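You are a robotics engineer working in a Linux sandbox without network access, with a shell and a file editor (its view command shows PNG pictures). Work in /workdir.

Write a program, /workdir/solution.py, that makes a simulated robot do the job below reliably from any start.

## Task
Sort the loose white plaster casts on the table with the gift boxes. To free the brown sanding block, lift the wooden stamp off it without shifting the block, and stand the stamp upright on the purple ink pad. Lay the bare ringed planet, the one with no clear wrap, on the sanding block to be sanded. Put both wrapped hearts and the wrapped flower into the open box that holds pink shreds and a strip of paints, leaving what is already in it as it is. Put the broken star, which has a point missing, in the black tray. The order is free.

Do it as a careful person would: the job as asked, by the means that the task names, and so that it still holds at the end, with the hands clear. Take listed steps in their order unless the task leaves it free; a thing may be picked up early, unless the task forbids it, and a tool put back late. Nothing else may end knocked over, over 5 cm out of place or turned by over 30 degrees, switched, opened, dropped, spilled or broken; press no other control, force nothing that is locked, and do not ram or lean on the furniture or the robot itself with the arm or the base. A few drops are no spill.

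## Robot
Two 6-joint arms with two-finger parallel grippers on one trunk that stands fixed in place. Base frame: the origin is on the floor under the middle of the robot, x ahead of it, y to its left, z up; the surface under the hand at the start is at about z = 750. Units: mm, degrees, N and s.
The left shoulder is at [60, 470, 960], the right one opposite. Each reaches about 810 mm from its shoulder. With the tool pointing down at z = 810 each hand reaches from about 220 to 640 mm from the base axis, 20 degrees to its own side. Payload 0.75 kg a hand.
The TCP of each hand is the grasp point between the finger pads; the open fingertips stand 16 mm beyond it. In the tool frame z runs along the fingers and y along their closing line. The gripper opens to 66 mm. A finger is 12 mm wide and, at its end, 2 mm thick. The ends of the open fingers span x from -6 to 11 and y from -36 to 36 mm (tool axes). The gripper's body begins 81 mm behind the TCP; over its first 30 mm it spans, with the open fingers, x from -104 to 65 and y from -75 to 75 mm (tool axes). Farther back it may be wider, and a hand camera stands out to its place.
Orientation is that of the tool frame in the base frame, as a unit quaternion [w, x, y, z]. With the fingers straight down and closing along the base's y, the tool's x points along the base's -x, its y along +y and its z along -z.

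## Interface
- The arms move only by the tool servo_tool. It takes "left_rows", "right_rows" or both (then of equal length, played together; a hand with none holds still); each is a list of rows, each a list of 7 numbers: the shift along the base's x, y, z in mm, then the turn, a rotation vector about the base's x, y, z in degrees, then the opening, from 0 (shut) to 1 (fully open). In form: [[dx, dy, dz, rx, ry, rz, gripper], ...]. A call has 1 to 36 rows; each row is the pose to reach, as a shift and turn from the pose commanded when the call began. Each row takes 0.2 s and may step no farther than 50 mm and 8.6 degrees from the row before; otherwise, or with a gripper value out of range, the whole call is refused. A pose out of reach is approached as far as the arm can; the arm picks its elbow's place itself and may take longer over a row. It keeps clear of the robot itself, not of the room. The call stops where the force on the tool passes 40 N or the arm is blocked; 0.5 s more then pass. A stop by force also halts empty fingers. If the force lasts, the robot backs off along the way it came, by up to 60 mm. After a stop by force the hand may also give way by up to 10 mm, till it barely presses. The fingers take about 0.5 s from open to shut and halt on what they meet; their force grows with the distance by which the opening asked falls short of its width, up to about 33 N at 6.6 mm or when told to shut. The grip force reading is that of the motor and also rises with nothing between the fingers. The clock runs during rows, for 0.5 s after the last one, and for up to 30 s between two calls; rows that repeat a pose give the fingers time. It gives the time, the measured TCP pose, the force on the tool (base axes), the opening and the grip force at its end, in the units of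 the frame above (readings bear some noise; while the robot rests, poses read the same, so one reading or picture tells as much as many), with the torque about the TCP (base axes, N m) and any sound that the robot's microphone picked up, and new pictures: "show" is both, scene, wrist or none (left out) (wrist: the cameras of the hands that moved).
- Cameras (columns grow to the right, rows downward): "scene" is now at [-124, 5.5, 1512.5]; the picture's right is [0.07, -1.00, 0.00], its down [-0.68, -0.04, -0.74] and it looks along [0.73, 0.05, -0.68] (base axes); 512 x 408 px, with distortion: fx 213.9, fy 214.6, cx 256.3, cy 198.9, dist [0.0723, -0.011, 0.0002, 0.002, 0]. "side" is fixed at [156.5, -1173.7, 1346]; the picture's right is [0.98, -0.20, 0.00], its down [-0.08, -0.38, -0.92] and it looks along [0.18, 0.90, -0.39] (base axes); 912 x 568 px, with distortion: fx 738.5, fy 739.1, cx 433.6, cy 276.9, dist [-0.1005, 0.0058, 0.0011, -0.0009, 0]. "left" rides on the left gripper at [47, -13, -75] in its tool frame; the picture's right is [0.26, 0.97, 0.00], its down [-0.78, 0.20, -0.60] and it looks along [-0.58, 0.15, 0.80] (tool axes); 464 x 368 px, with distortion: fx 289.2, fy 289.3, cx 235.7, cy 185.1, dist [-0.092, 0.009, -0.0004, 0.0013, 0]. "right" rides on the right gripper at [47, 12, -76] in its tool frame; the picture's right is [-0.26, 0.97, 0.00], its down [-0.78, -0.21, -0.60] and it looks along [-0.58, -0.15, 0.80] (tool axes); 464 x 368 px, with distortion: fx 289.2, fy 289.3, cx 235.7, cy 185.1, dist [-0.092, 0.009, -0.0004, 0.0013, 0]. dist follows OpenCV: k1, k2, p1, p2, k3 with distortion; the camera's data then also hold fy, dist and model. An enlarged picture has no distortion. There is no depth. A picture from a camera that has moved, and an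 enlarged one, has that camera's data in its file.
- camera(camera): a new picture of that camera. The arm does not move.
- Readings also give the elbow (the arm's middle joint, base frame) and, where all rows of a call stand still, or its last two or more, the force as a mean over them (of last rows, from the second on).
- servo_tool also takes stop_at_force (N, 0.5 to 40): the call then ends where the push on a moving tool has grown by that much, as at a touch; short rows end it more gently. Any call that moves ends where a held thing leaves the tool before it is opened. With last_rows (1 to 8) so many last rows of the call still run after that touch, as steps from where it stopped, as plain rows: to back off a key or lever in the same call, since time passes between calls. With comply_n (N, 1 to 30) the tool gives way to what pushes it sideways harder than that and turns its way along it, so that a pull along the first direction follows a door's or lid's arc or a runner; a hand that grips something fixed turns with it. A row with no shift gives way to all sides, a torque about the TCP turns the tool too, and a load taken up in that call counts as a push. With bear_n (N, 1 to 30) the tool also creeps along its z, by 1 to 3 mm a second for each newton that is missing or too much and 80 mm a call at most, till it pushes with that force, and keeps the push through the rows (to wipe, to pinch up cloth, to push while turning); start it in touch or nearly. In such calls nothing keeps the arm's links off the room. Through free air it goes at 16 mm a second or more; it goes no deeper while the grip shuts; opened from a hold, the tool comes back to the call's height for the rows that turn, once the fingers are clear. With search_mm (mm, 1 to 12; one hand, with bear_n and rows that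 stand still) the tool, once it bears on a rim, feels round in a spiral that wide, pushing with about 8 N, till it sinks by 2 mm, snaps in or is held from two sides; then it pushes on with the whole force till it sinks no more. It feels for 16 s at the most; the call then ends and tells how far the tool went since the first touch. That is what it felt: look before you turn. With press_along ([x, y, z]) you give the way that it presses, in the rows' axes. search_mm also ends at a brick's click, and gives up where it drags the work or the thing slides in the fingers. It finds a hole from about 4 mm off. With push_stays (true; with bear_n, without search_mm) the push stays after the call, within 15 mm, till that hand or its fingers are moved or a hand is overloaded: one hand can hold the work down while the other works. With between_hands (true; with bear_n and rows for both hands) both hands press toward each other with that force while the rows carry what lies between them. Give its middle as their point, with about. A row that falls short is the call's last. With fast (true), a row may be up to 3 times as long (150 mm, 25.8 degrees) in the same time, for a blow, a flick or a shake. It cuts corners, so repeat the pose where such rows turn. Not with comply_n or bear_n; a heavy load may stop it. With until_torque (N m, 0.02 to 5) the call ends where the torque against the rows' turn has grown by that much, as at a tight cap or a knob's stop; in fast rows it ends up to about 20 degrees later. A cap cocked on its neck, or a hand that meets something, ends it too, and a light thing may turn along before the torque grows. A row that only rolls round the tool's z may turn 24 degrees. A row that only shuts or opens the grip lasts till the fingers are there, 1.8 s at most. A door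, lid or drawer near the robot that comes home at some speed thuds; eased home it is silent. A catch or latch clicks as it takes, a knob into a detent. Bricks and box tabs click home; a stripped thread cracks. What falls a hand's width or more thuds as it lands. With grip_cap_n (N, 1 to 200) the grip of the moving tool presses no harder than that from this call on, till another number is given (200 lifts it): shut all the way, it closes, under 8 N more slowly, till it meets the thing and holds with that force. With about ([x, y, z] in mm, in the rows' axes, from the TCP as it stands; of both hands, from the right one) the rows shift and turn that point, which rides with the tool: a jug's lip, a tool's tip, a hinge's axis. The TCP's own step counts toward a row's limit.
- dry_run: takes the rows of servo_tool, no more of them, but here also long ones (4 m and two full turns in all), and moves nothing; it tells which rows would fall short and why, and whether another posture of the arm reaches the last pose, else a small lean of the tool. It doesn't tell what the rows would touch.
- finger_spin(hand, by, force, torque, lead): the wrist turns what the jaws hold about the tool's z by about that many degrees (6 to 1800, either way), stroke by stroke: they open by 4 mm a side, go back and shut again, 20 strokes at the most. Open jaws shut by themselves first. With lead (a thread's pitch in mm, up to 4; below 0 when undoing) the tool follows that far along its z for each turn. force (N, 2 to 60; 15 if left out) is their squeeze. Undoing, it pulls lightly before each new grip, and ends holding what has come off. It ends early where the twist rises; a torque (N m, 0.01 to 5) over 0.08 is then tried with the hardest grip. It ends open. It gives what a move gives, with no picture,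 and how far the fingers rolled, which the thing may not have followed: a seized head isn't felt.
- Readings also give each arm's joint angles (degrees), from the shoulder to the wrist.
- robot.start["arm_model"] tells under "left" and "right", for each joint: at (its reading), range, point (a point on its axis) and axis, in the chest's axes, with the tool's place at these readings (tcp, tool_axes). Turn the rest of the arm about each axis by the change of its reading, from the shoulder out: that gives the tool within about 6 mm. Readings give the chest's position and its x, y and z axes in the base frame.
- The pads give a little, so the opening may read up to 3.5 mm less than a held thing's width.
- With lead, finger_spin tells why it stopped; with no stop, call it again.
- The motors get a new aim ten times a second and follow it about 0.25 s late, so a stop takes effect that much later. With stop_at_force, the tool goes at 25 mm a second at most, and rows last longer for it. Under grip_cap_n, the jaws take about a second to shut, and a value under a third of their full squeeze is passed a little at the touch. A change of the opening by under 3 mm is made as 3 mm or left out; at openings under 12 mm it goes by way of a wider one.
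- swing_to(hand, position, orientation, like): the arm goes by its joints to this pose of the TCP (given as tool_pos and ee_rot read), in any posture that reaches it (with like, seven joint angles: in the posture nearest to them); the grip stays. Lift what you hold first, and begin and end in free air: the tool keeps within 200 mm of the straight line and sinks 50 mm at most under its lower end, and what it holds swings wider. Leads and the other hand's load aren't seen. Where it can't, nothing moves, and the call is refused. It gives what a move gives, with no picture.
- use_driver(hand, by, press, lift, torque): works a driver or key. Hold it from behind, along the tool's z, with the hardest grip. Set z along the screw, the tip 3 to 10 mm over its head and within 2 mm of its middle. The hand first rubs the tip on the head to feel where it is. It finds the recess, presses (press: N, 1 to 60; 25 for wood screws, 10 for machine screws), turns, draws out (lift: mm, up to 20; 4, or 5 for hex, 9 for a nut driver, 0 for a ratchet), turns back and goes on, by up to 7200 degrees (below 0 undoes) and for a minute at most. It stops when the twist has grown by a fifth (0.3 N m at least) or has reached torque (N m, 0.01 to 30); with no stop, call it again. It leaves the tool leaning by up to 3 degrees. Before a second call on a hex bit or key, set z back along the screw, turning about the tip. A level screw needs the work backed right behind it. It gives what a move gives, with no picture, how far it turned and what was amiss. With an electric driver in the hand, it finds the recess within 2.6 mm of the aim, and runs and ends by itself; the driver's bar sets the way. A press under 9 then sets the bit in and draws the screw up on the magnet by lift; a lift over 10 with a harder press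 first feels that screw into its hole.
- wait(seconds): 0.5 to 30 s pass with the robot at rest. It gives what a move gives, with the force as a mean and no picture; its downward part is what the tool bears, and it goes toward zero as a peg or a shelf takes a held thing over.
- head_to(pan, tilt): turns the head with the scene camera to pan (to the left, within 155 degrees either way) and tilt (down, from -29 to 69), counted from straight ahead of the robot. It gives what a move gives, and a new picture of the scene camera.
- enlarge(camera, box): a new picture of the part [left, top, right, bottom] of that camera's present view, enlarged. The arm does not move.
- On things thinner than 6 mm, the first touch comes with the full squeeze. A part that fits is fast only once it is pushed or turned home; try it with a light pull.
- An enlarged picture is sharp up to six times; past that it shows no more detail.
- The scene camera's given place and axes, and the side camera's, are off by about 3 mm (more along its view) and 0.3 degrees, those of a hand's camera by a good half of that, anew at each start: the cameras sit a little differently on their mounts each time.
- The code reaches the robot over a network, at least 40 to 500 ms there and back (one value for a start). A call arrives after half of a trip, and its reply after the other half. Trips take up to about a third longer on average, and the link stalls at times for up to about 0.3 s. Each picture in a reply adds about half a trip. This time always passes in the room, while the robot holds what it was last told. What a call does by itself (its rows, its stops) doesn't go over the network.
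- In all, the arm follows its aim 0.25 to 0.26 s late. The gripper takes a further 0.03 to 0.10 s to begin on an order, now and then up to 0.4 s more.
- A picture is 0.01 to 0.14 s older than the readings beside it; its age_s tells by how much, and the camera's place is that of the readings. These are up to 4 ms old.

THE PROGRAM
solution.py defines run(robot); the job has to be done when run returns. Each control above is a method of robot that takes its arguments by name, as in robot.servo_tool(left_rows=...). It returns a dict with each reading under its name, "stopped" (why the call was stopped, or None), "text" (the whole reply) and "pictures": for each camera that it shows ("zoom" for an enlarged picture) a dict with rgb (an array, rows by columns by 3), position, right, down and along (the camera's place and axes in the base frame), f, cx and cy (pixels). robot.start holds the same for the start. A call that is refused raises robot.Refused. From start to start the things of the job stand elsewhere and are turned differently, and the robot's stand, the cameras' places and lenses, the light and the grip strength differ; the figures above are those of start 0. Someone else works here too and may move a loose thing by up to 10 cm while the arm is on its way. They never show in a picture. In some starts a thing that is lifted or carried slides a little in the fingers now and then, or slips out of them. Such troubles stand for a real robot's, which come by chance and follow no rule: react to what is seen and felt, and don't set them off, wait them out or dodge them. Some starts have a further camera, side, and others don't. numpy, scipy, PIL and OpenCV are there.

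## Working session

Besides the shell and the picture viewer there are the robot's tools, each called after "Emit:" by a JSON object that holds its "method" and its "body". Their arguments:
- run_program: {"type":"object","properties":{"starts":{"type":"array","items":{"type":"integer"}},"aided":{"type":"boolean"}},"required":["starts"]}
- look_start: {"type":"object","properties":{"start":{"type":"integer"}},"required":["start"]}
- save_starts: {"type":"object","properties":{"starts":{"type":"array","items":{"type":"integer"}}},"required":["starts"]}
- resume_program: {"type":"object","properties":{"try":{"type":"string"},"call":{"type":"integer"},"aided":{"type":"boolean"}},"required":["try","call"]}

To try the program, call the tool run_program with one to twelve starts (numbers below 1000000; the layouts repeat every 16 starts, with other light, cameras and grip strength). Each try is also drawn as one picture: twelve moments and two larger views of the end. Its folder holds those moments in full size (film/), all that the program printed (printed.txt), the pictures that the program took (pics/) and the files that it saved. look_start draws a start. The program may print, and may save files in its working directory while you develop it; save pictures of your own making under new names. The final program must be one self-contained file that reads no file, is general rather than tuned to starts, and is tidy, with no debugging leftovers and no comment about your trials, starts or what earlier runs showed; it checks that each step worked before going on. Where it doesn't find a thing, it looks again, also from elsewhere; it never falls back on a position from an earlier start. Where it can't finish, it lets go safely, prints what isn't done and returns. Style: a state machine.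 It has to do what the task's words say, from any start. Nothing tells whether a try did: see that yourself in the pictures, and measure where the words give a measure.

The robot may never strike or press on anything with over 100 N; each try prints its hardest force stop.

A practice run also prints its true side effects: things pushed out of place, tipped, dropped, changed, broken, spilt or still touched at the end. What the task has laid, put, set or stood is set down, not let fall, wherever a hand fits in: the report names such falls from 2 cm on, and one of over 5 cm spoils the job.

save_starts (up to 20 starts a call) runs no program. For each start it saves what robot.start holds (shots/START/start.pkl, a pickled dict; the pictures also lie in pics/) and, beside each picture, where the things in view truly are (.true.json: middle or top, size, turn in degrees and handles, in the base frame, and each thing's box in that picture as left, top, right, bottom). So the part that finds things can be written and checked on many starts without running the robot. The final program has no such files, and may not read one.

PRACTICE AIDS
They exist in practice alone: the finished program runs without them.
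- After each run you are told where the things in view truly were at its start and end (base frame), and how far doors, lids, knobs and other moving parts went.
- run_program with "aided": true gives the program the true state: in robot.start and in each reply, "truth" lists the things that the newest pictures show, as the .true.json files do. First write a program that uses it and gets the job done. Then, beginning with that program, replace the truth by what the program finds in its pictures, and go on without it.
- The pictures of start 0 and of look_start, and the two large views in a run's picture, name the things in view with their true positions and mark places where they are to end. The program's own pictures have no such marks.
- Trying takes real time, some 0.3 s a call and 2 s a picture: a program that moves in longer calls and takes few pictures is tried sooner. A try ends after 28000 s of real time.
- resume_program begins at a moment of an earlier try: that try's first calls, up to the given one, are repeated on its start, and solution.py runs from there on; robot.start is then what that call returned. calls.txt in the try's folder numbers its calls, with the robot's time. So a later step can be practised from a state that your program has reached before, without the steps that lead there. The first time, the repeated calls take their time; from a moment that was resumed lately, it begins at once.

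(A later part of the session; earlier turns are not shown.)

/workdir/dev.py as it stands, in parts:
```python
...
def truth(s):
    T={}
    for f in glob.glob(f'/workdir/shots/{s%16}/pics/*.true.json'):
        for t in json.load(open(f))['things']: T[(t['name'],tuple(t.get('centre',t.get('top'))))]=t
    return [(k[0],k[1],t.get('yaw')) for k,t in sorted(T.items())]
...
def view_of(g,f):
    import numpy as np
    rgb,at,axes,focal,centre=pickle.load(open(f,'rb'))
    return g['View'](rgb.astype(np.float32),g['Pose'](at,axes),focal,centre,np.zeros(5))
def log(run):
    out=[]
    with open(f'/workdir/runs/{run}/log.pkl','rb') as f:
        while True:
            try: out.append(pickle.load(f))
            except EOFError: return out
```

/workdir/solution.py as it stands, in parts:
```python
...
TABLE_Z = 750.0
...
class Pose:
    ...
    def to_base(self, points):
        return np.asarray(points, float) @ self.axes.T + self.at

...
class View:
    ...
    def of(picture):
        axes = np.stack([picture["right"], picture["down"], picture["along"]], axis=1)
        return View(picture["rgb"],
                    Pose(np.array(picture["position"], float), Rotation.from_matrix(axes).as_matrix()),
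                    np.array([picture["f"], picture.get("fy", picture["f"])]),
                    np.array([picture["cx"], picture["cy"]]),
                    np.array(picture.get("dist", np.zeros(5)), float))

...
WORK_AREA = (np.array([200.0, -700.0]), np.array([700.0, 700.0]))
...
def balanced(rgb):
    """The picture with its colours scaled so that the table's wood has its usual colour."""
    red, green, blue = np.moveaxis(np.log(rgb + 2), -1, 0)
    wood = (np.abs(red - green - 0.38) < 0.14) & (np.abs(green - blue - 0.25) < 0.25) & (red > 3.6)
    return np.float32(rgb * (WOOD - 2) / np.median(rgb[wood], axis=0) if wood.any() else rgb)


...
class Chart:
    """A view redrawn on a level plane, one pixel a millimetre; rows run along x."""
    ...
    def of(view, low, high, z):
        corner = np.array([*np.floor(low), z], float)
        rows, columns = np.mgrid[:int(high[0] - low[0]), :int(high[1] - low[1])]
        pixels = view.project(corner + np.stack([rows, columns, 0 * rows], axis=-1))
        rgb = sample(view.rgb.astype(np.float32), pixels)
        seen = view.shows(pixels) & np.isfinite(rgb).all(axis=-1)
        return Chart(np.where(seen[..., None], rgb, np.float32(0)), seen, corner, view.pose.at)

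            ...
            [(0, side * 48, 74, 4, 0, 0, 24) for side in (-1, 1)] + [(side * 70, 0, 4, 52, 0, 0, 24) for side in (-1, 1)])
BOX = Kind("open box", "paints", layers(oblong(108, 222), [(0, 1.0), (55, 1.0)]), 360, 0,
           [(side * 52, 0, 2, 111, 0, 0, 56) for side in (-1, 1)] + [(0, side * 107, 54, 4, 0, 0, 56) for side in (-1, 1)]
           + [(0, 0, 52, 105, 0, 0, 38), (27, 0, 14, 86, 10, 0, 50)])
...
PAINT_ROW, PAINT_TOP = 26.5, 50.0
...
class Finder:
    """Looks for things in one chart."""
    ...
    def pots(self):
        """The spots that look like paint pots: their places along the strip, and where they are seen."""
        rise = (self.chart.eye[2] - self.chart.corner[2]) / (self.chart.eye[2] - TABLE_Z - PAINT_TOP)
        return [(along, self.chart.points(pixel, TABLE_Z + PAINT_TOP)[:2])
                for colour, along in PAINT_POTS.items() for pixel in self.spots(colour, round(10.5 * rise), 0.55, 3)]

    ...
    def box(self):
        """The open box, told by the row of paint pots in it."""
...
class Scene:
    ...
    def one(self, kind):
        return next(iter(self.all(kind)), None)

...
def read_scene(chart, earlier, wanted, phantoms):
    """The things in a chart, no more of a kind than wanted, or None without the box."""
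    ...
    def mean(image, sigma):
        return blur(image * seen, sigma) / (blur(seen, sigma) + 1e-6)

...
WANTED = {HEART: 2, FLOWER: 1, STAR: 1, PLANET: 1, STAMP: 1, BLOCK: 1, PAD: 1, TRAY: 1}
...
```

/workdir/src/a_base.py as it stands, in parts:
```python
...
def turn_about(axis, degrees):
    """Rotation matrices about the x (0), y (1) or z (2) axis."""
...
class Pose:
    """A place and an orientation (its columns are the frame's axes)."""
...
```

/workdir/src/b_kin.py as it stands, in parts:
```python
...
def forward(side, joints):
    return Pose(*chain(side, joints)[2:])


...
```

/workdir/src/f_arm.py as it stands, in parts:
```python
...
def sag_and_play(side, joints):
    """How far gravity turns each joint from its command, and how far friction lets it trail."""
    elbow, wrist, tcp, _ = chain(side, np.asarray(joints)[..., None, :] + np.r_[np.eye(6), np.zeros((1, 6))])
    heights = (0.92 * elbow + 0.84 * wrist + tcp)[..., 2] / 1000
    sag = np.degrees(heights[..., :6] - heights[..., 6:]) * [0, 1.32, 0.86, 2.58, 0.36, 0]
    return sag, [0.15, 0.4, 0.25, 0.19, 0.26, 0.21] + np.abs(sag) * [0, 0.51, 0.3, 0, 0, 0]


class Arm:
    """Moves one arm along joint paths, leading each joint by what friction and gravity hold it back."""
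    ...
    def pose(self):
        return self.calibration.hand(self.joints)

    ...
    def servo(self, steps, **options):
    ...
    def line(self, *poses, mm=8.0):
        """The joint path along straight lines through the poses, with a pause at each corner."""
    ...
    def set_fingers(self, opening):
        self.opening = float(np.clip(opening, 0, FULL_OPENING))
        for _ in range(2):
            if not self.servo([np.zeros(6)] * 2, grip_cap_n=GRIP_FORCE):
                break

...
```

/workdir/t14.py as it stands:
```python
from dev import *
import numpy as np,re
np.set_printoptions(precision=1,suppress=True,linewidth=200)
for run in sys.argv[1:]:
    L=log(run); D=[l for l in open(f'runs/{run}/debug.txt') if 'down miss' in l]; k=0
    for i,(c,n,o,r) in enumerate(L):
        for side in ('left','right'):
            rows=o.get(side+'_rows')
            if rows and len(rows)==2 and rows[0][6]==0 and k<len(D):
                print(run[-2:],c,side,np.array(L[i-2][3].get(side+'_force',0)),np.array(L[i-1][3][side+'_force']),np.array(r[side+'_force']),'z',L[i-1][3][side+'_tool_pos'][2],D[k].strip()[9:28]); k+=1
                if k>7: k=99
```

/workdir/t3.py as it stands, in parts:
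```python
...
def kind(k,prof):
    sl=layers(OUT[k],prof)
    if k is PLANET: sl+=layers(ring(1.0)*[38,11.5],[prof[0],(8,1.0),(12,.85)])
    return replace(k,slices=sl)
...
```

View /workdir/v/m.png

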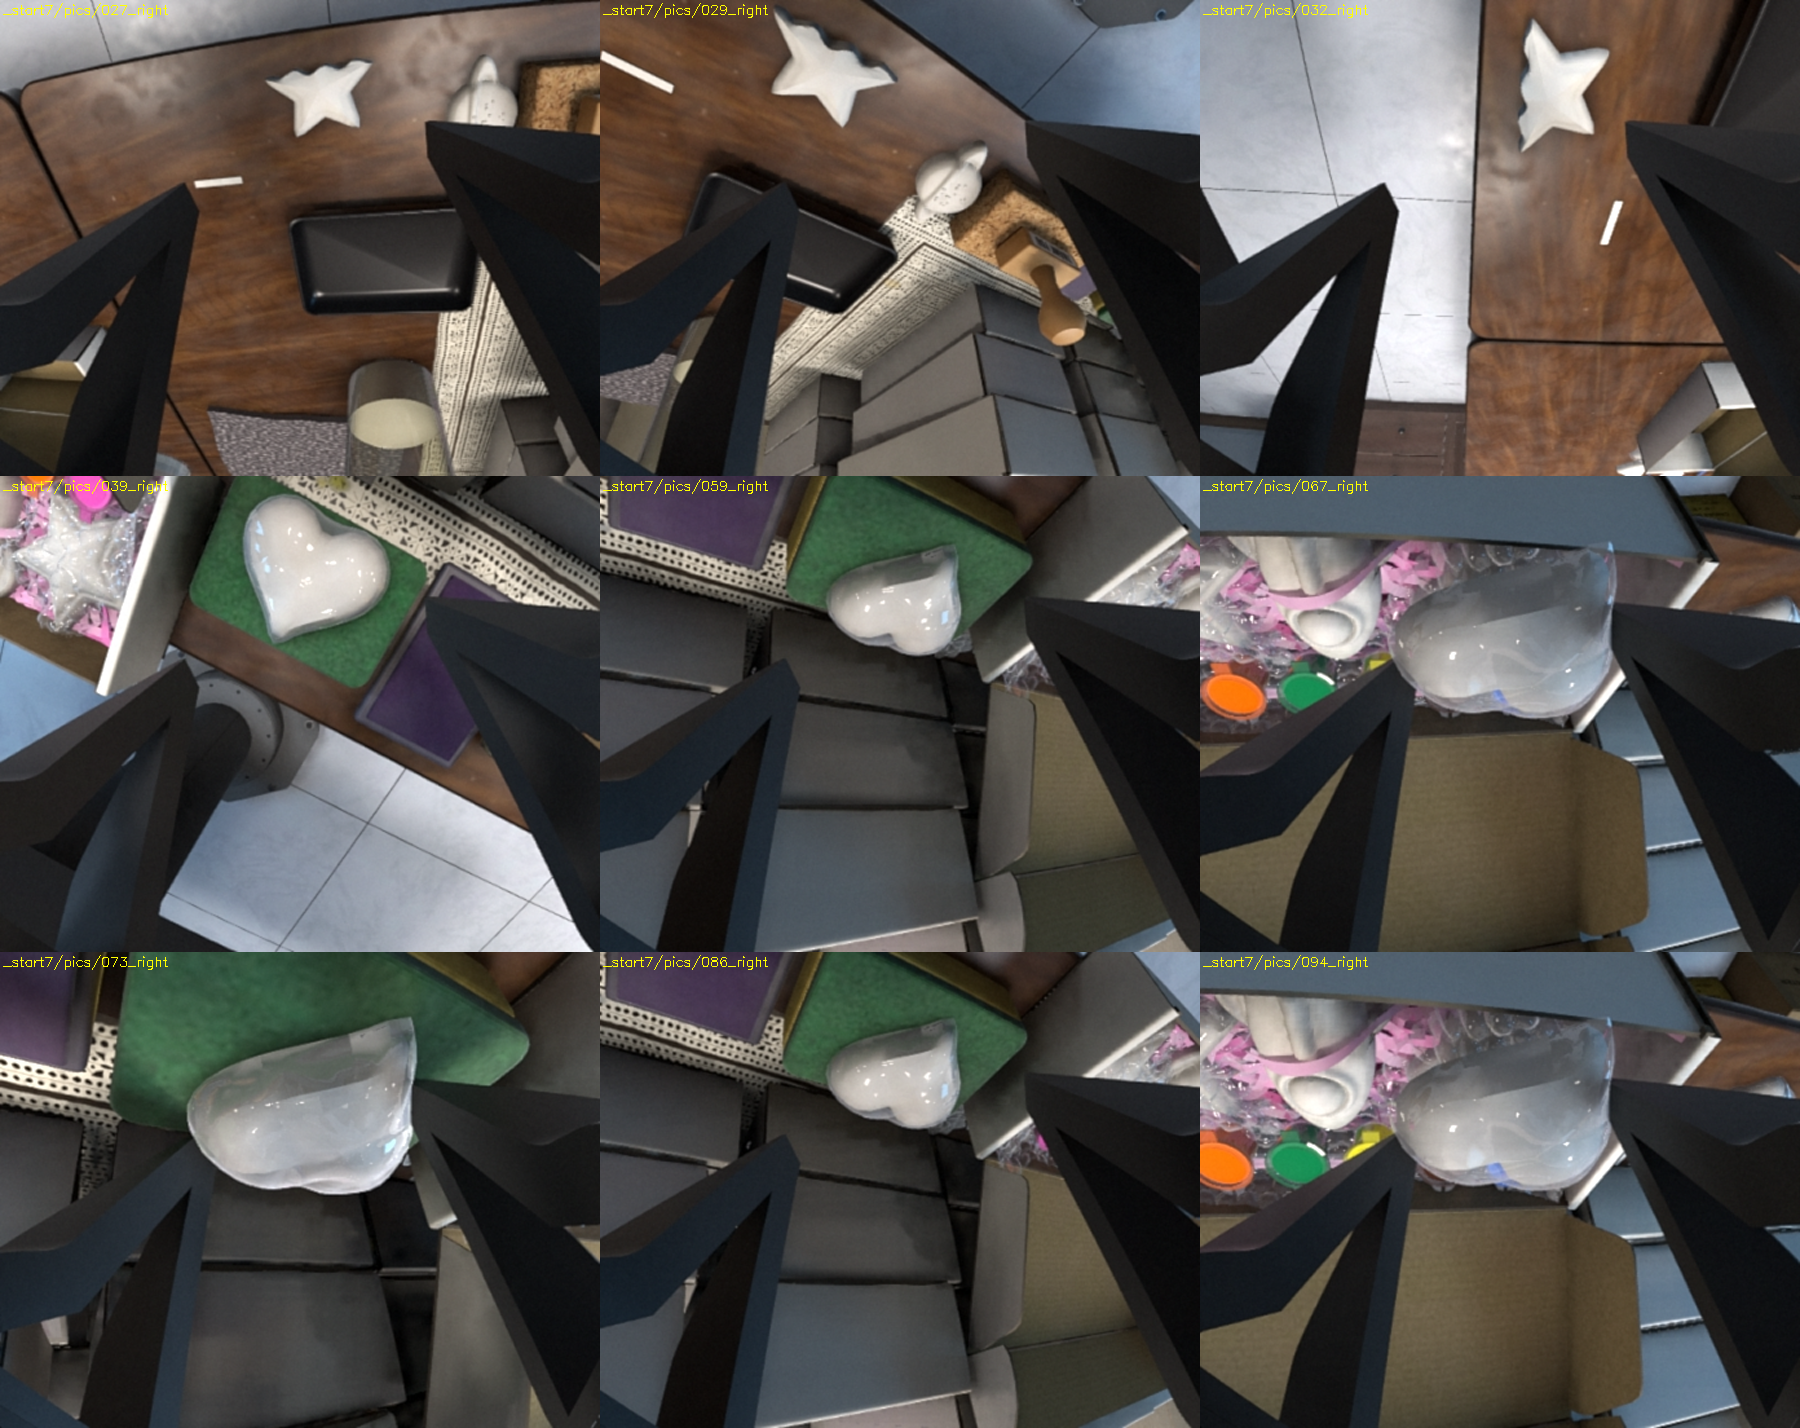

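View /workdir/runs/010_start7/d01_scene.jpg

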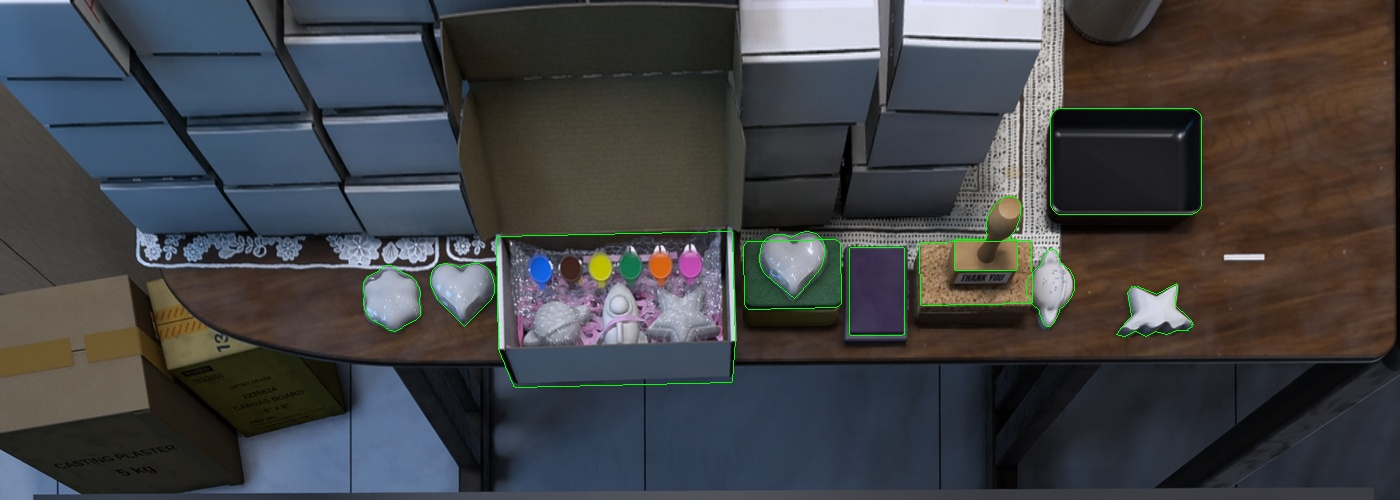

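```bash
cd /workdir; cat runs/010_start7/pics/059_right.json | head -c 900; echo; cat t15.py | head -40; cp solution.py v/solution_keep.py
cat > x2.py <<'E'
import numpy as np
np.set_printoptions(precision=2, suppress=True, linewidth=200)
def run(robot):
    S='right'
    def go(rows, **o):
        r=robot.servo_tool(right_rows=[[*map(float,x)] for x in rows], **o)
        return r
    def say(tag,r):
        print(tag, np.array(r['right_tool_pos']), np.array(r['right_force']), 'gap',r['right_finger_gap'], r['right_grip_force'], r['stopped'])
    g=62/66
    r=robot.start; say('start',r)
    z0=r['right_tool_pos'][2]
    n=0
    for k in range(9):
        r=go([[0,0,-1.5,0,0,0,g]]*2); n+=1.5; say('down %.1f'%n,r)
        if r['right_force'][2]>24: break
    for k in range(6):
        r=go([[0,0,1.5,0,0,0,g]]*2); n-=1.5; say('up %.1f'%n,r)
E
cp x2.py solution.py
```

```text
{"position": [324.4, -172.9, 908.5], "right": [-0.3995, 0.8868, 0.2322], "down": [0.5041, 0.001, 0.8637], "along": [0.7657, 0.4621, -0.4474], "f": 289.2, "cx": 235.7, "cy": 185.1, "fy": 289.3, "dist": [-0.092, 0.009, -0.0004, 0.0013, 0], "model": "radial", "age_s": 0.028}
from t5 import *
load('h','z',g=globals())
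def scene_from(run,k=-1):
    v=view_of(globals(),sorted(glob.glob(f'runs/{run}/survey*.pkl'))[k]); v=replace(v,rgb=balanced(v.rgb)); return read_scene(Chart.of(v,*WORK_AREA,TABLE_Z+10),None,WANTED,[])
if __name__=='__main__':
    arms=[mkarm('left'),mkarm('right')]
    sc=scene_from('009_start0'); th=sc.one(PLANET)
    print(th.pose.at,th.pose.yaw,sc.one(BLOCK).pose.at)
    for f in PLANET.forks: print([ (round(m.room),round(m.cost)) for m in grasps(arms,th,[f],sc)[:4]])
    print(desc(plan_push(arms,th,sc)))
    sc=scene_from('009_start1'); th=sc.one(HEART); print(th.pose.at,th.pose.yaw)
    G=grasps(arms,th,HEART.grips,sc); print([(m.arm.side,round(m.room),round(m.cost)) for m in G[:20]])
    for m in G[:12]: print(desc(with_goal(m,goals_at(sc.one(BOX),th,[0.0]),sc)))
```

Emit:
{"method": "resume_program", "body": {"try": "010_start5", "call": 69, "aided": true}}

```text
start 5: the program ran to its end; ended at 159 s after 11 calls; force stops 0; side effects: none; picture: runs/011_start5/film.png
truly, at the start (base frame, mm): stamp middle [314.0, -270.0, 820.0], turned -90.0 degrees; ink pad middle [310.0, -176.0, 757.0], turned 0.0 degrees; wrapped plaster heart middle [312.0, 248.0, 760.0], turned -1.0 degrees; sample box top [282.0, 79.0, 753.0], turned -88.0 degrees; wrapped plaster flower middle [286.0, 375.0, 760.0], turned 16.0 degrees; wrapped plaster heart middle [313.0, -90.0, 793.0], turned -90.0 degrees; plaster planet middle [315.0, -350.0, 761.0], turned 0.0 degrees; sanding block middle [315.0, -270.0, 766.0], turned -90.0 degrees; broken plaster star middle [281.0, -476.0, 759.0], turned 32.0 degrees; black tray top [430.0, -420.0, 754.0], turned -89.0 degrees; sample box tuck flap middle [376.0, 82.0, 928.0], turned to 59.0 degrees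 (shut 0.0, open 90.0); sample box lid middle [356.0, 81.0, 855.0], turned to 115.0 degrees (shut 0.0, open 150.0); gift box middle [503.0, 28.0, 948.0], turned -180.0 degrees; gift box lid middle [503.0, 44.0, 965.0], turned to -0.0 degrees (shut 0.0, open 150.0); gift box lid middle [506.0, 21.0, 909.0], turned to -0.0 degrees (shut 0.0, open 150.0); pink paint pot lid middle [310.0, 9.0, 797.0], turned to -0.0 degrees (shut 0.0, open 160.0)
truly, at the end (base frame, mm): stamp middle [309.0, -172.0, 803.0], turned -29.0 degrees; ink pad middle [310.0, -176.0, 757.0], turned 0.0 degrees; wrapped plaster heart middle [312.0, 248.0, 760.0], turned -1.0 degrees; sample box top [282.0, 79.0, 753.0], turned -88.0 degrees; wrapped plaster flower middle [286.0, 375.0, 760.0], turned 16.0 degrees; wrapped plaster heart middle [332.0, -88.0, 793.0], turned -64.0 degrees; plaster planet middle [315.0, -350.0, 761.0], turned 0.0 degrees; sanding block middle [314.0, -271.0, 766.0], turned -90.0 degrees; broken plaster star middle [281.0, -476.0, 759.0], turned 32.0 degrees; black tray top [430.0, -420.0, 754.0], turned -89.0 degrees; card offcut middle [350.0, -550.0, 751.0], turned -90.0 degrees; brush tray middle [430.0, -420.0, 762.0], turned -90.0 degrees; gift box lid middle [473.0, 485.0, 965.0], turned to -0.0 degrees (shut 0.0, open 150.0); gift box middle [473.0, 501.0, 948.0], turned -1.0 degrees; gift box lid middle [492.0, 402.0, 965.0], turned to -0.0 degrees (shut 0.0, open 150.0); gift box lid middle [492.0, 498.0, 909.0], turned to -0.0 degrees (shut 0.0, open 150.0)
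truly, parts that move: sample box tuck flap turns from 0 (shut) to 90 (open) degrees: 59 at the start, 59 to 59 on the way, 59 at the end; sample box lid turns from 0 (shut) to 150 (open) degrees: 115 at the start, 115 to 115 on the way, 115 at the end; gift box lid turns from 0 (shut) to 150 (open) degrees: -0 at the start, -0 to -0 on the way, -0 at the end; gift box lid turns from 0 (shut) to 150 (open) degrees: -0 at the start, -0 to -0 on the way, -0 at the end; pink paint pot lid turns from 0 (shut) to 160 (open) degrees: -0 at the start, -0 to -0 on the way, -0 at the end; gift box lid turns from 0 (shut) to 150 (open) degrees: -0 at the start, -0 to -0 on the way, -0 at the end; gift box lid turns from 0 (shut) to 150 (open) degrees: -0 at the start, -0 to -0 on the way, -0 at the end; gift box lid turns from 0 (shut) to 150 (open) degrees: -0 at the start, -0 to -0 on the way, -0 at the end
start [ 282.1 -471.8  771.4] [4.4 0.4 5.8] gap 60.4 0.0 None
down 1.5 [ 281.7 -471.8  770.4] [2.7 0.8 6.2] gap 60.4 0.1 None
down 3.0 [ 281.4 -471.7  768.3] [3.7 1.5 5.9] gap 60.4 0.0 None
down 4.5 [ 281.5 -472.   767.5] [ 2.9  0.7 12.9] gap 60.4 0.1 None
down 6.0 [ 281.6 -472.1  767.4] [ 0.2 -0.8 23.8] gap 60.4 0.3 None
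down 7.5 [ 281.7 -472.2  767.3] [-0.7  1.9 28.1] gap 60.8 0.4 None
up 6.0 [ 281.7 -472.2  767.3] [-1.5  0.3 25.1] gap 60.6 1.1 None
up 4.5 [ 281.7 -472.2  767.3] [-1.1 -0.3 20. ] gap 60.6 0.4 None
up 3.0 [ 281.4 -472.   767.4] [ 1.6 -0.6  4.5] gap 60.3 0.1 None
up 1.5 [ 281.3 -472.   767.4] [ 3.1  2.2 -0.8] gap 60.3 0.2 None
up 0.0 [ 279.1 -472.3  767.6] [ 3.6  0.  -2.8] gap 60.4 0.0 None
up -1.5 [ 277.6 -472.6  767.9] [ 0.6  0.1 -5.2] gap 60.4 0.0 None
```

```bash
cd /workdir; cat > x3.py <<'E'
np.set_printoptions(precision=1, suppress=True, linewidth=200)
def run(robot):
    arm=Arm(robot,'right'); arm.opening=62.0
    home=arm.pose
    def at(z): return Pose(np.r_[home.at[:2],z],home.axes)
    for z in (800,830,800): arm.run(arm.line(at(z)))
    for h,cap in ((0,20),(1.5,20),(3,20),(4.5,20),(3,200),(4.5,200),(4.5,8),(6,8),(0.5,200)):
        arm.run(arm.line(at(790)))
        arm.run(arm.line(at(767.4+h),mm=5),free=False)
        z=arm.pose.at[2]-767.4; f=arm.force[2]
        arm.opening=0; arm.servo([np.zeros(6)]*2,grip_cap_n=cap); g=arm.gap; z2=arm.pose.at[2]-767.4
        try:
            arm.run(arm.line(at(805),mm=12),free=False); g2=arm.gap
            arm.run(arm.line(at(767.4+h),mm=5),free=False)
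        except Trouble as t: g2=str(t)[25:50]
        print('h',h,'cap',cap,'z %.1f fz %.1f z2 %.1f gap'%(z,f,z2),g,'lifted',g2)
        arm.set_fingers(62)
        arm.run(arm.line(at(800)))
E
cat src/a_base.py src/b_kin.py src/f_arm.py x3.py > solution.py
```

```text
(no output)
```

Emit:
{"method": "resume_program", "body": {"try": "010_start5", "call": 69}}

```text
start 5: the program ran to its end; ended at 256 s after 62 calls; force stops 0; side effects: none; picture: runs/012_start5/film.png
truly, at the start (base frame, mm): stamp middle [314.0, -270.0, 820.0], turned -90.0 degrees; ink pad middle [310.0, -176.0, 757.0], turned 0.0 degrees; wrapped plaster heart middle [312.0, 248.0, 760.0], turned -1.0 degrees; sample box top [282.0, 79.0, 753.0], turned -88.0 degrees; wrapped plaster flower middle [286.0, 375.0, 760.0], turned 16.0 degrees; wrapped plaster heart middle [313.0, -90.0, 793.0], turned -90.0 degrees; plaster planet middle [315.0, -350.0, 761.0], turned 0.0 degrees; sanding block middle [315.0, -270.0, 766.0], turned -90.0 degrees; broken plaster star middle [281.0, -476.0, 759.0], turned 32.0 degrees; black tray top [430.0, -420.0, 754.0], turned -89.0 degrees; sample box tuck flap middle [376.0, 82.0, 928.0], turned to 59.0 degrees (shut 0.0, open 90.0); sample box lid middle [356.0, 81.0, 855.0], turned to 115.0 degrees (shut 0.0, open 150.0); gift box middle [503.0, 28.0, 948.0], turned -180.0 degrees; gift box lid middle [503.0, 44.0, 965.0], turned to -0.0 degrees (shut 0.0, open 150.0); gift box lid middle [506.0, 21.0, 909.0], turned to -0.0 degrees (shut 0.0, open 150.0); pink paint pot lid middle [310.0, 9.0, 797.0], turned to -0.0 degrees (shut 0.0, open 160.0)
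truly, at the end (base frame, mm): stamp middle [309.0, -172.0, 803.0], turned -29.0 degrees; ink pad middle [310.0, -176.0, 757.0], turned 0.0 degrees; wrapped plaster heart middle [312.0, 248.0, 760.0], turned -1.0 degrees; sample box top [282.0, 79.0, 753.0], turned -88.0 degrees; wrapped plaster flower middle [286.0, 375.0, 760.0], turned 16.0 degrees; wrapped plaster heart middle [332.0, -88.0, 793.0], turned -64.0 degrees; plaster planet middle [315.0, -350.0, 761.0], turned 0.0 degrees; sanding block middle [314.0, -271.0, 766.0], turned -90.0 degrees; broken plaster star middle [280.0, -473.0, 759.0], turned 30.0 degrees; black tray top [430.0, -420.0, 754.0], turned -89.0 degrees; card offcut middle [350.0, -550.0, 751.0], turned -90.0 degrees; brush tray middle [430.0, -420.0, 762.0], turned -90.0 degrees; gift box lid middle [473.0, 485.0, 965.0], turned to -0.0 degrees (shut 0.0, open 150.0); gift box middle [473.0, 501.0, 948.0], turned -1.0 degrees; gift box lid middle [492.0, 402.0, 965.0], turned to -0.0 degrees (shut 0.0, open 150.0); gift box lid middle [492.0, 498.0, 909.0], turned to -0.0 degrees (shut 0.0, open 150.0)
truly, parts that move: sample box tuck flap turns from 0 (shut) to 90 (open) degrees: 59 at the start, 59 to 59 on the way, 59 at the end; sample box lid turns from 0 (shut) to 150 (open) degrees: 115 at the start, 115 to 115 on the way, 115 at the end; gift box lid turns from 0 (shut) to 150 (open) degrees: -0 at the start, -0 to -0 on the way, -0 at the end; gift box lid turns from 0 (shut) to 150 (open) degrees: -0 at the start, -0 to -0 on the way, -0 at the end; pink paint pot lid turns from 0 (shut) to 160 (open) degrees: -0 at the start, -0 to -0 on the way, -0 at the end; gift box lid turns from 0 (shut) to 150 (open) degrees: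 -0 at the start, -0 to -0 on the way, -0 at the end; gift box lid turns from 0 (shut) to 150 (open) degrees: -0 at the start, -0 to -0 on the way, -0 at the end; gift box lid turns from 0 (shut) to 150 (open) degrees: -0 at the start, -0 to -0 on the way, -0 at the end
h 0 cap 20 z 0.2 fz 8.1 z2 -0.2 gap 41.2 lifted 41.2
h 1.5 cap 20 z 0.4 fz 5.5 z2 0.1 gap 40.9 lifted 40.9
h 3 cap 20 z 3.8 fz 6.9 z2 3.1 gap 40.9 lifted 40.9
h 4.5 cap 20 z 4.4 fz 6.0 z2 4.3 gap 39.9 lifted : stopped in row 3 (right
h 3 cap 200 z 2.7 fz 5.0 z2 2.8 gap 40.8 lifted 40.8
h 4.5 cap 200 z 5.1 fz 6.8 z2 4.8 gap 38.9 lifted : stopped in row 3 (right
h 4.5 cap 8 z 3.6 fz 5.7 z2 3.2 gap 41.7 lifted : stopped in row 4 (right
h 6 cap 8 z 5.6 fz 6.9 z2 5.2 gap 39.1 lifted : stopped in row 4 (right
h 0.5 cap 200 z 0.6 fz 6.5 z2 0.2 gap 41.1 lifted 40.9
```

```bash
cd /workdir; cat > x4.py <<'E'
np.set_printoptions(precision=1, suppress=True, linewidth=200)
def run(robot):
    arm=Arm(robot,'right'); arm.opening=66.0
    home=arm.pose
    print('yaw', np.degrees(np.arctan2(-home.axes[0,1],home.axes[1,1])), home.at)
    z0=home.at[2]
    for k in range(8):
        arm.servo([[0,0,-1.5,0,0,0]]*2); print('down',arm.pose.at-home.at,arm.force)
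        if arm.force[2]>19: break
    floor=arm.pose.at[2]
    arm.command=forward('right',arm.joints+sag_and_play('right',arm.joints)[0])
    def at(z,turn=0): return Pose(np.r_[home.at[:2],z],turn_about(2,turn)@home.axes)
    for z in (30,45,30): arm.run(arm.line(at(z0+z)))
    for h,cap,turn in ((0.5,20,0),(2,20,0),(3.5,20,0),(5,20,0)):
        arm.run(arm.line(at(z0+25,turn)))
        arm.run(arm.line(at(floor+h,turn),mm=5),free=False)
        z=arm.pose.at[2]-floor; f=arm.force[2]
        arm.opening=0; arm.servo([np.zeros(6)]*2,grip_cap_n=cap); g=arm.gap; z2=arm.pose.at[2]-floor
        try:
            arm.run(arm.line(at(z0+30,turn),mm=12),free=False); g2=arm.gap
            arm.run(arm.line(at(floor+h,turn),mm=5),free=False)
        except Trouble as t: g2=str(t)[25:50]
        print('h',h,'cap',cap,'z %.1f fz %.1f z2 %.1f gap'%(z,f,z2),g,'lifted',g2)
        arm.set_fingers(66)
        arm.run(arm.line(at(z0+30)))
        if g<40: break
E
cat src/a_base.py src/b_kin.py src/f_arm.py x4.py > solution.py; sed -n 30,36p runs/010_start5/calls.txt
```

```text
30 59.5 s servo_tool
31 64.6 s servo_tool
32 64.7 s camera
33 67.0 s servo_tool
34 69.1 s servo_tool
35 72.2 s servo_tool
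36 73.3 s servo_tool
```

Emit:
{"method": "resume_program", "body": {"try": "010_start5", "call": 34}}

```text
start 5: the program ran to its end; ended at 134 s after 39 calls; force stops 0; side effects: none; picture: runs/013_start5/film.png
truly, at the start (base frame, mm): stamp middle [314.0, -270.0, 820.0], turned -90.0 degrees; ink pad middle [310.0, -176.0, 757.0], turned 0.0 degrees; wrapped plaster heart middle [312.0, 248.0, 760.0], turned -1.0 degrees; sample box top [282.0, 79.0, 753.0], turned -88.0 degrees; wrapped plaster flower middle [286.0, 375.0, 760.0], turned 16.0 degrees; wrapped plaster heart middle [313.0, -90.0, 793.0], turned -90.0 degrees; plaster planet middle [315.0, -350.0, 761.0], turned 0.0 degrees; sanding block middle [315.0, -270.0, 766.0], turned -90.0 degrees; broken plaster star middle [281.0, -476.0, 759.0], turned 32.0 degrees; black tray top [430.0, -420.0, 754.0], turned -89.0 degrees; sample box tuck flap middle [376.0, 82.0, 928.0], turned to 59.0 degrees (shut 0.0, open 90.0); sample box lid middle [356.0, 81.0, 855.0], turned to 115.0 degrees (shut 0.0, open 150.0); gift box middle [503.0, 28.0, 948.0], turned -180.0 degrees; gift box lid middle [503.0, 44.0, 965.0], turned to -0.0 degrees (shut 0.0, open 150.0); gift box lid middle [506.0, 21.0, 909.0], turned to -0.0 degrees (shut 0.0, open 150.0); pink paint pot lid middle [310.0, 9.0, 797.0], turned to -0.0 degrees (shut 0.0, open 160.0)
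truly, at the end (base frame, mm): stamp middle [314.0, -270.0, 820.0], turned -90.0 degrees; ink pad middle [310.0, -176.0, 757.0], turned 0.0 degrees; wrapped plaster heart middle [312.0, 248.0, 760.0], turned -1.0 degrees; sample box top [282.0, 79.0, 753.0], turned -88.0 degrees; wrapped plaster flower middle [286.0, 375.0, 760.0], turned 16.0 degrees; wrapped plaster heart middle [312.0, -91.0, 792.0], turned -90.0 degrees; plaster planet middle [315.0, -350.0, 761.0], turned 0.0 degrees; sanding block middle [315.0, -270.0, 766.0], turned -90.0 degrees; broken plaster star middle [281.0, -476.0, 759.0], turned 32.0 degrees; black tray top [430.0, -420.0, 754.0], turned -89.0 degrees; sponge middle [310.0, -91.0, 766.0]; card offcut middle [373.0, -79.0, 752.0], turned -91.0 degrees; pink paint pot lid middle [310.0, 9.0, 797.0], turned to -0.0 degrees (shut 0.0, open 160.0); wrapped plaster star middle [277.0, 20.0, 779.0], turned -52.0 degrees; orange paint pot lid middle [309.0, 38.0, 797.0], turned to -0.0 degrees (shut 0.0, open 160.0); paper shred middle [327.0, 45.0, 785.0], its own corners [[328.0, 69.0, 787.0], [330.0, 22.0, 788.0], [327.0, 22.0, 784.0], [324.0, 68.0, 784.0]], 100% lying open
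truly, parts that move: sample box tuck flap turns from 0 (shut) to 90 (open) degrees: 59 at the start, 59 to 59 on the way, 59 at the end; sample box lid turns from 0 (shut) to 150 (open) degrees: 115 at the start, 115 to 115 on the way, 115 at the end; gift box lid turns from 0 (shut) to 150 (open) degrees: -0 at the start, -0 to -0 on the way, -0 at the end; gift box lid turns from 0 (shut) to 150 (open) degrees: -0 at the start, -0 to -0 on the way, -0 at the end; pink paint pot lid turns from 0 (shut) to 160 (open) degrees: -0 at the start, -0 to -0 on the way, -0 at the end; gift box lid turns from 0 (shut) to 150 (open) degrees: -0 at the start, -0 to -0 on the way, -0 at the end; gift box lid turns from 0 (shut) to 150 (open) degrees: -0 at the start, -0 to -0 on the way, -0 at the end; gift box lid turns from 0 (shut) to 150 (open) degrees: -0 at the start, -0 to -0 on the way, -0 at the end
yaw -143.867643398751 [ 317.5 -105.4  803.4]
down [ 0.4  0.5 -0.1] [-4.5 -5.6  4.7]
down [ 0.5  0.4 -3.4] [-5.4 -9.4  2.7]
down [ 0.6 -0.1 -4.6] [ -6.  -10.3   4.2]
down [ 0.7 -0.1 -5.5] [-4.4 -7.7  4.6]
down [ 1.2  0.8 -6.4] [-3.8 -3.5  5.2]
down [ 1.2  0.7 -7.6] [-4.8 -6.3  5. ]
down [ 1.4  1.2 -7.6] [-3.2 -4.8  6.3]
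down [ 2.   1.4 -9.3] [-2.  -4.   5.9]
h 0.5 cap 20 z 0.8 fz 6.5 z2 0.3 gap 55.0 lifted 55.0
h 2 cap 20 z 2.2 fz 6.1 z2 1.1 gap 55.0 lifted 55.0
h 3.5 cap 20 z 2.7 fz 3.3 z2 2.4 gap 54.9 lifted 54.9
h 5 cap 20 z 4.6 fz 5.6 z2 4.1 gap 55.2 lifted 55.2
```

```bash
cd /workdir; cat > x4.py <<'E'
np.set_printoptions(precision=1, suppress=True, linewidth=200)
def run(robot):
    arm=Arm(robot,'right'); arm.opening=66.0
    home=arm.pose
    for k in range(14):
        arm.servo([[0,0,-2,0,0,0]]*2); print('down',-2*k-2,arm.pose.at-home.at,arm.force)
        if k in (3,6): robot.camera(camera='right')
        if arm.force[2]>19: break
    robot.camera(camera='right')
    robot.enlarge(camera='side',box=[380,200,560,320]) if 'side' in robot.start['pictures'] else None
E
cat src/a_base.py src/b_kin.py src/f_arm.py x4.py > solution.py
```

```text
(no output)
```

Emit:
{"method": "resume_program", "body": {"try": "010_start5", "call": 34}}

```text
start 5: the program ran to its end; ended at 85 s after 17 calls; force stops 0; side effects: sponge is still touched; picture: runs/014_start5/film.png
truly, at the start (base frame, mm): stamp middle [314.0, -270.0, 820.0], turned -90.0 degrees; ink pad middle [310.0, -176.0, 757.0], turned 0.0 degrees; wrapped plaster heart middle [312.0, 248.0, 760.0], turned -1.0 degrees; sample box top [282.0, 79.0, 753.0], turned -88.0 degrees; wrapped plaster flower middle [286.0, 375.0, 760.0], turned 16.0 degrees; wrapped plaster heart middle [313.0, -90.0, 793.0], turned -90.0 degrees; plaster planet middle [315.0, -350.0, 761.0], turned 0.0 degrees; sanding block middle [315.0, -270.0, 766.0], turned -90.0 degrees; broken plaster star middle [281.0, -476.0, 759.0], turned 32.0 degrees; black tray top [430.0, -420.0, 754.0], turned -89.0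 degrees; sample box tuck flap middle [376.0, 82.0, 928.0], turned to 59.0 degrees (shut 0.0, open 90.0); sample box lid middle [356.0, 81.0, 855.0], turned to 115.0 degrees (shut 0.0, open 150.0); gift box middle [503.0, 28.0, 948.0], turned -180.0 degrees; gift box lid middle [503.0, 44.0, 965.0], turned to -0.0 degrees (shut 0.0, open 150.0); gift box lid middle [506.0, 21.0, 909.0], turned to -0.0 degrees (shut 0.0, open 150.0); pink paint pot lid middle [310.0, 9.0, 797.0], turned to -0.0 degrees (shut 0.0, open 160.0)
truly, at the end (base frame, mm): stamp middle [314.0, -270.0, 820.0], turned -90.0 degrees; ink pad middle [310.0, -176.0, 757.0], turned 0.0 degrees; wrapped plaster heart middle [312.0, 248.0, 760.0], turned -1.0 degrees; sample box top [282.0, 79.0, 753.0], turned -88.0 degrees; wrapped plaster flower middle [286.0, 375.0, 760.0], turned 16.0 degrees; wrapped plaster heart middle [314.0, -87.0, 792.0], turned -89.0 degrees; plaster planet middle [315.0, -350.0, 761.0], turned 0.0 degrees; sanding block middle [315.0, -270.0, 766.0], turned -90.0 degrees; broken plaster star middle [281.0, -476.0, 759.0], turned 32.0 degrees; black tray top [430.0, -420.0, 754.0], turned -89.0 degrees; sponge middle [316.0, -88.0, 765.0]; card offcut middle [373.0, -79.0, 752.0], turned -91.0 degrees; wrapped plaster star middle [277.0, 20.0, 779.0], turned -52.0 degrees; bubble wrap pad middle [300.0, 80.0, 782.0], turned -88.0 degrees; sample paint strip middle [312.0, 81.0, 788.0], turned -88.0 degrees; gift box middle [493.0, -74.0, 779.0], turned -178.0 degrees
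truly, parts that move: sample box tuck flap turns from 0 (shut) to 90 (open) degrees: 59 at the start, 59 to 59 on the way, 59 at the end; sample box lid turns from 0 (shut) to 150 (open) degrees: 115 at the start, 115 to 115 on the way, 115 at the end; gift box lid turns from 0 (shut) to 150 (open) degrees: -0 at the start, -0 to -0 on the way, -0 at the end; gift box lid turns from 0 (shut) to 150 (open) degrees: -0 at the start, -0 to -0 on the way, -0 at the end; pink paint pot lid turns from 0 (shut) to 160 (open) degrees: -0 at the start, -0 to -0 on the way, -0 at the end
down -2 [ 0.5  0.6 -1. ] [-4.4 -5.3  4.8]
down -4 [ 0.7  0.3 -4.3] [ -6.1 -11.    2.6]
down -6 [ 0.7 -0.2 -6.3] [-5.9 -9.4  4.7]
down -8 [ 1.   0.6 -7.2] [-4.1 -7.2  5.4]
down -10 [ 1.2  1.1 -8.2] [-3.2 -5.9  6.6]
down -12 [ 1.4  1.1 -9.2] [-3.5 -4.9  5.8]
down -14 [  1.7   1.5 -10.6] [-2.8 -4.4  7.4]
down -16 [  2.    2.  -12.2] [-4.6 -6.4  7.7]
down -18 [  2.8   2.6 -13.5] [-0.7 -2.   8.6]
down -20 [  2.7   2.5 -15.4] [-2.5 -5.5 10.7]
down -22 [  3.3   3.5 -15.7] [0.9 0.5 9.7]
down -24 [  2.8   3.2 -17. ] [-2.6 -4.6 10.1]
down -26 [  3.5   3.8 -18.7] [-2.1 -5.3 10.6]
down -28 [  3.4   4.  -19.8] [-4.  -7.5 11.9]
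```

```bash
cd /workdir; cp v/solution_keep.py solution.py; cat t5.py | head -30; cat > t23.py <<'E'
from t15 import *
import warnings; warnings.filterwarnings('ignore')
names={'sanding block':'sanding block','ink pad':'ink pad','brush tray':'black tray','wrapped plaster flower':'flower','plaster planet':'planet','sample box':'open box','sponge':'sponge'}
for run in sorted(glob.glob('runs/00[89]_*')+glob.glob('runs/010_*')):
    run=run[5:]; s=int(run.split('start')[1])
    v=view_of(globals(),sorted(glob.glob(f'runs/{run}/survey*.pkl'))[0]); v=replace(v,rgb=balanced(v.rgb))
    ch=Chart.of(v,*WORK_AREA,TABLE_Z+10); sc=read_scene(ch,None,WANTED,[])
    T=truth(s); A=[];B=[]
    for t in sc.things:
        c=[p for n,p,y in T if names.get(n)==t.kind.name and np.hypot(p[0]-t.pose.at[0],p[1]-t.pose.at[1])<25]
        if c: A.append(t.pose.at[:2]); B.append(c[0][:2])
    A=np.array(A);B=np.array(B,float); a=A@[1,1j]; b=B@[1,1j]
    k,o=np.polyfit(b-b.mean(),a,1)
    res=np.abs(k*(b-b.mean())+o-a)
    f=Finder(ch); box=sc.one(BOX)
    P=[(al,at) for al,at in f.pots() if np.linalg.norm(at-box.pose.to_base([PAINT_ROW,al,0])[:2])<6]
    way,_=np.polyfit([al for al,_ in P],np.array([at for _,at in P]),1)
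    print(run,'n',len(A),'scale %.4f rot %.2f'%(abs(k),np.degrees(np.angle(k))),'shift',np.round(o-b.mean(),1),'res %.1f'%res.mean(),'pots %d %.4f'%(len(P),np.linalg.norm(way)))
E
python3 t23.py; python3 t14.py 2>&1 | tail -40 | cut -c1-150
```

```text
from dev import *
load('a','b','c','d','e','f','g',g=globals())
np.set_printoptions(precision=1,suppress=True,linewidth=200)
class R: pass
def mkarm(side):
    r=R(); r.start={side+'_ee_rot':[0,0,1,0],side+'_tool_pos':[290,520 if side=='left' else -520,1080],side+'_finger_gap':66,side+'_force':[0,0,0]}; return Arm(r,side)
K={'wrapped plaster heart':(HEART,(1,3.5)),'wrapped plaster flower':(FLOWER,(0,0)),'broken plaster star':(STAR,(2.5,4)),'plaster planet':(PLANET,(0,0)),'stamp':(STAMP,(0,0)),'sanding block':(BLOCK,(0,0)),'ink pad':(PAD,(0,0)),'black tray':(TRAY,(0,0)),'sample box':(BOX,(0,0))}
def scene_of(s):
    th=[]
    for n,c,y in truth(s):
        if n in K:
            k,o=K[n]; z=(781 if k is STAMP else 782) if c[2]>780 else 750
            th.append(Thing(k,Pose.level(c[0],c[1],z,y+90*(k is BOX))@Pose.level(*o,0,0)))
    b=[t for t in th if t.kind is BOX][0]; th.append(Thing(SPONGE,Pose.level(*(b.pose.at+[33,-169,0]),90)))
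    return Scene(stacks_behind(b.pose),th)
def desc(m):
    if m is None: return 'NONE'
    g=m.grasp; z=g.axes[:,2]; yaw=np.degrees(np.arctan2(-g.axes[0,1],g.axes[1,1])); q=m.arm.joints_for([g])[0]
    lean=np.degrees(np.arcsin(z@[np.cos(np.radians(yaw)),np.sin(np.radians(yaw)),0])); cant=np.degrees(np.arcsin(g.axes[2,1]))
    w='PUSH' if not m.way else 'up%d bk%d'%(m.way[0].at[2]-max(m.goal.pose.at[2],m.thing.pose.at[2]),m.way[0].at[0]-m.way[1].at[0])
    qq=m.arm.joints_for([m.goal.pose@m.hold])[0]; w+=' q4=%d>%d,%d g%s'%(q[3],qq[3],qq[4],m.goal.slot)
    return '%s y%d l%d q5=%d room%.0f t%d %s cost%.0f'%(m.arm.side[0],round(yaw),round(lean),q[4],m.room,round(wrap(m.goal.pose.yaw-m.thing.pose.yaw)),w,m.cost)
if __name__=='__main__':
  for s in map(int,sys.argv[1:]):
    sc=scene_of(s); arms=[mkarm('left'),mkarm('right')]; free=list(BOX_SLOTS); o=[]; t0=time.time()
    H=sorted(sc.all(HEART),key=lambda t:t.pose.at[1])
    for th,tk in [(sc.one(STAR),TRAY),(H[0],BOX),(sc.one(STAMP),PAD),(sc.one(PLANET),BLOCK),(sc.one(FLOWER),BOX),(H[1],BOX)]:
      for k in range(3):
        t1=time.time(); m=plan_errand(arms,th,sc.one(tk),sc,free); r=''
        if m:
008_start0 n 5 scale 0.9992 rot -0.44 shift (-1.9+0.5j) res 0.9 pots 5 0.9976
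008_start1 n 5 scale 0.9957 rot 0.16 shift (-5.2+2j) res 0.8 pots 5 0.9924
008_start2 n 5 scale 0.9971 rot -0.24 shift (-3.8+1j) res 0.8 pots 5 0.9847Traceback (most recent call last):
  File "/workdir/t23.py", line 6, in <module>
    v=view_of(globals(),sorted(glob.glob(f'runs/{run}/survey*.pkl'))[0]); v=replace(v,rgb=balanced(v.rgb))
                        ~~~~~~~~~~~~~~~~~~~~~~~~~~~~~~~~~~~~~~~~~~~~^^^
IndexError: list index out of range
```

```bash
cd /workdir; sed -i "s/glob.glob('runs\/00\[89\]_\*')/glob.glob('runs\/009_*')/" t23.py; python3 t23.py; cat > t24.py <<'E'
from dev import *
import numpy as np
np.set_printoptions(precision=1,suppress=True,linewidth=200)
# force z at the call before the last descent and at the descent, for each shut
for run in sorted(glob.glob('runs/009_*')+glob.glob('runs/010_*')):
    L=log(run[5:]); out=[]
    for i,(c,n,o,r) in enumerate(L):
        if n=='servo_tool' and 'grip_cap_n' in o:
            side='left' if 'left_rows' in o else 'right'
            if o[side+'_rows'][0][6]==0 and 'grip_cap_n' not in L[i-1][2] and L[i-2][1]=='servo_tool':
                out.append('%s%.0f>%.0f'%(side[0],L[i-2][3][side+'_force'][2],L[i-1][3][side+'_force'][2]))
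    print(run[5:],' '.join(out))
E
python3 t24.py
```

```text
009_start0 n 5 scale 0.9992 rot -0.44 shift (-1.9+0.5j) res 0.9 pots 5 0.9976
009_start1 n 5 scale 0.9959 rot 0.13 shift (-5.3+1.9j) res 0.6 pots 5 0.9924
009_start2 n 5 scale 0.9969 rot -0.27 shift (-3.8+1.1j) res 0.6 pots 5 0.9847
009_start3 n 5 scale 1.0002 rot 0.11 shift (-1.6+7j) res 1.1 pots 5 0.9948
010_start4 n 5 scale 1.0026 rot 0.20 shift (-7.9+0.7j) res 0.9 pots 5 0.9921
010_start5 n 5 scale 0.9906 rot -0.17 shift (-4.3+5.3j) res 0.8 pots 5 0.9874
010_start6 n 5 scale 0.9981 rot -0.44 shift (-2.4-4.4j) res 0.7 pots 5 0.9906
010_start7 n 5 scale 0.9962 rot 0.34 shift (-5.1-0.7j) res 1.3 pots 5 0.9923
009_start0 r8>6 l7>17 l5>14 l-6>8 r6>6 l7>30 l6>23
009_start1 r6>4 r6>6 l6>9 l8>11 l6>6 r4>5
009_start2 r6>6 r4>4 r4>4 r7>3 l6>13 l7>8 l7>8 l7>6 l7>6 l7>6 l6>7 l6>7 l6>6 l7>6 l7>6 l7>6
009_start3 r6>6 l6>5 l7>6 l8>7 l7>6 l7>8 l7>8 l7>7 l7>7 l8>8 l8>7 l8>8 l7>7 l8>7 l8>7
010_start4 r2>5 r7>6 r5>6 r6>6 r7>6 r6>5 l7>14 l8>18 l4>5
010_start5 r5>4 r7>4 r7>6 r6>6 r7>7 r6>7 r7>6 r7>6 r5>4 l7>6 l7>8 l8>9 l6>7 l7>7
010_start6 r5>5
010_start7 r3>5 r4>5 r5>5
```

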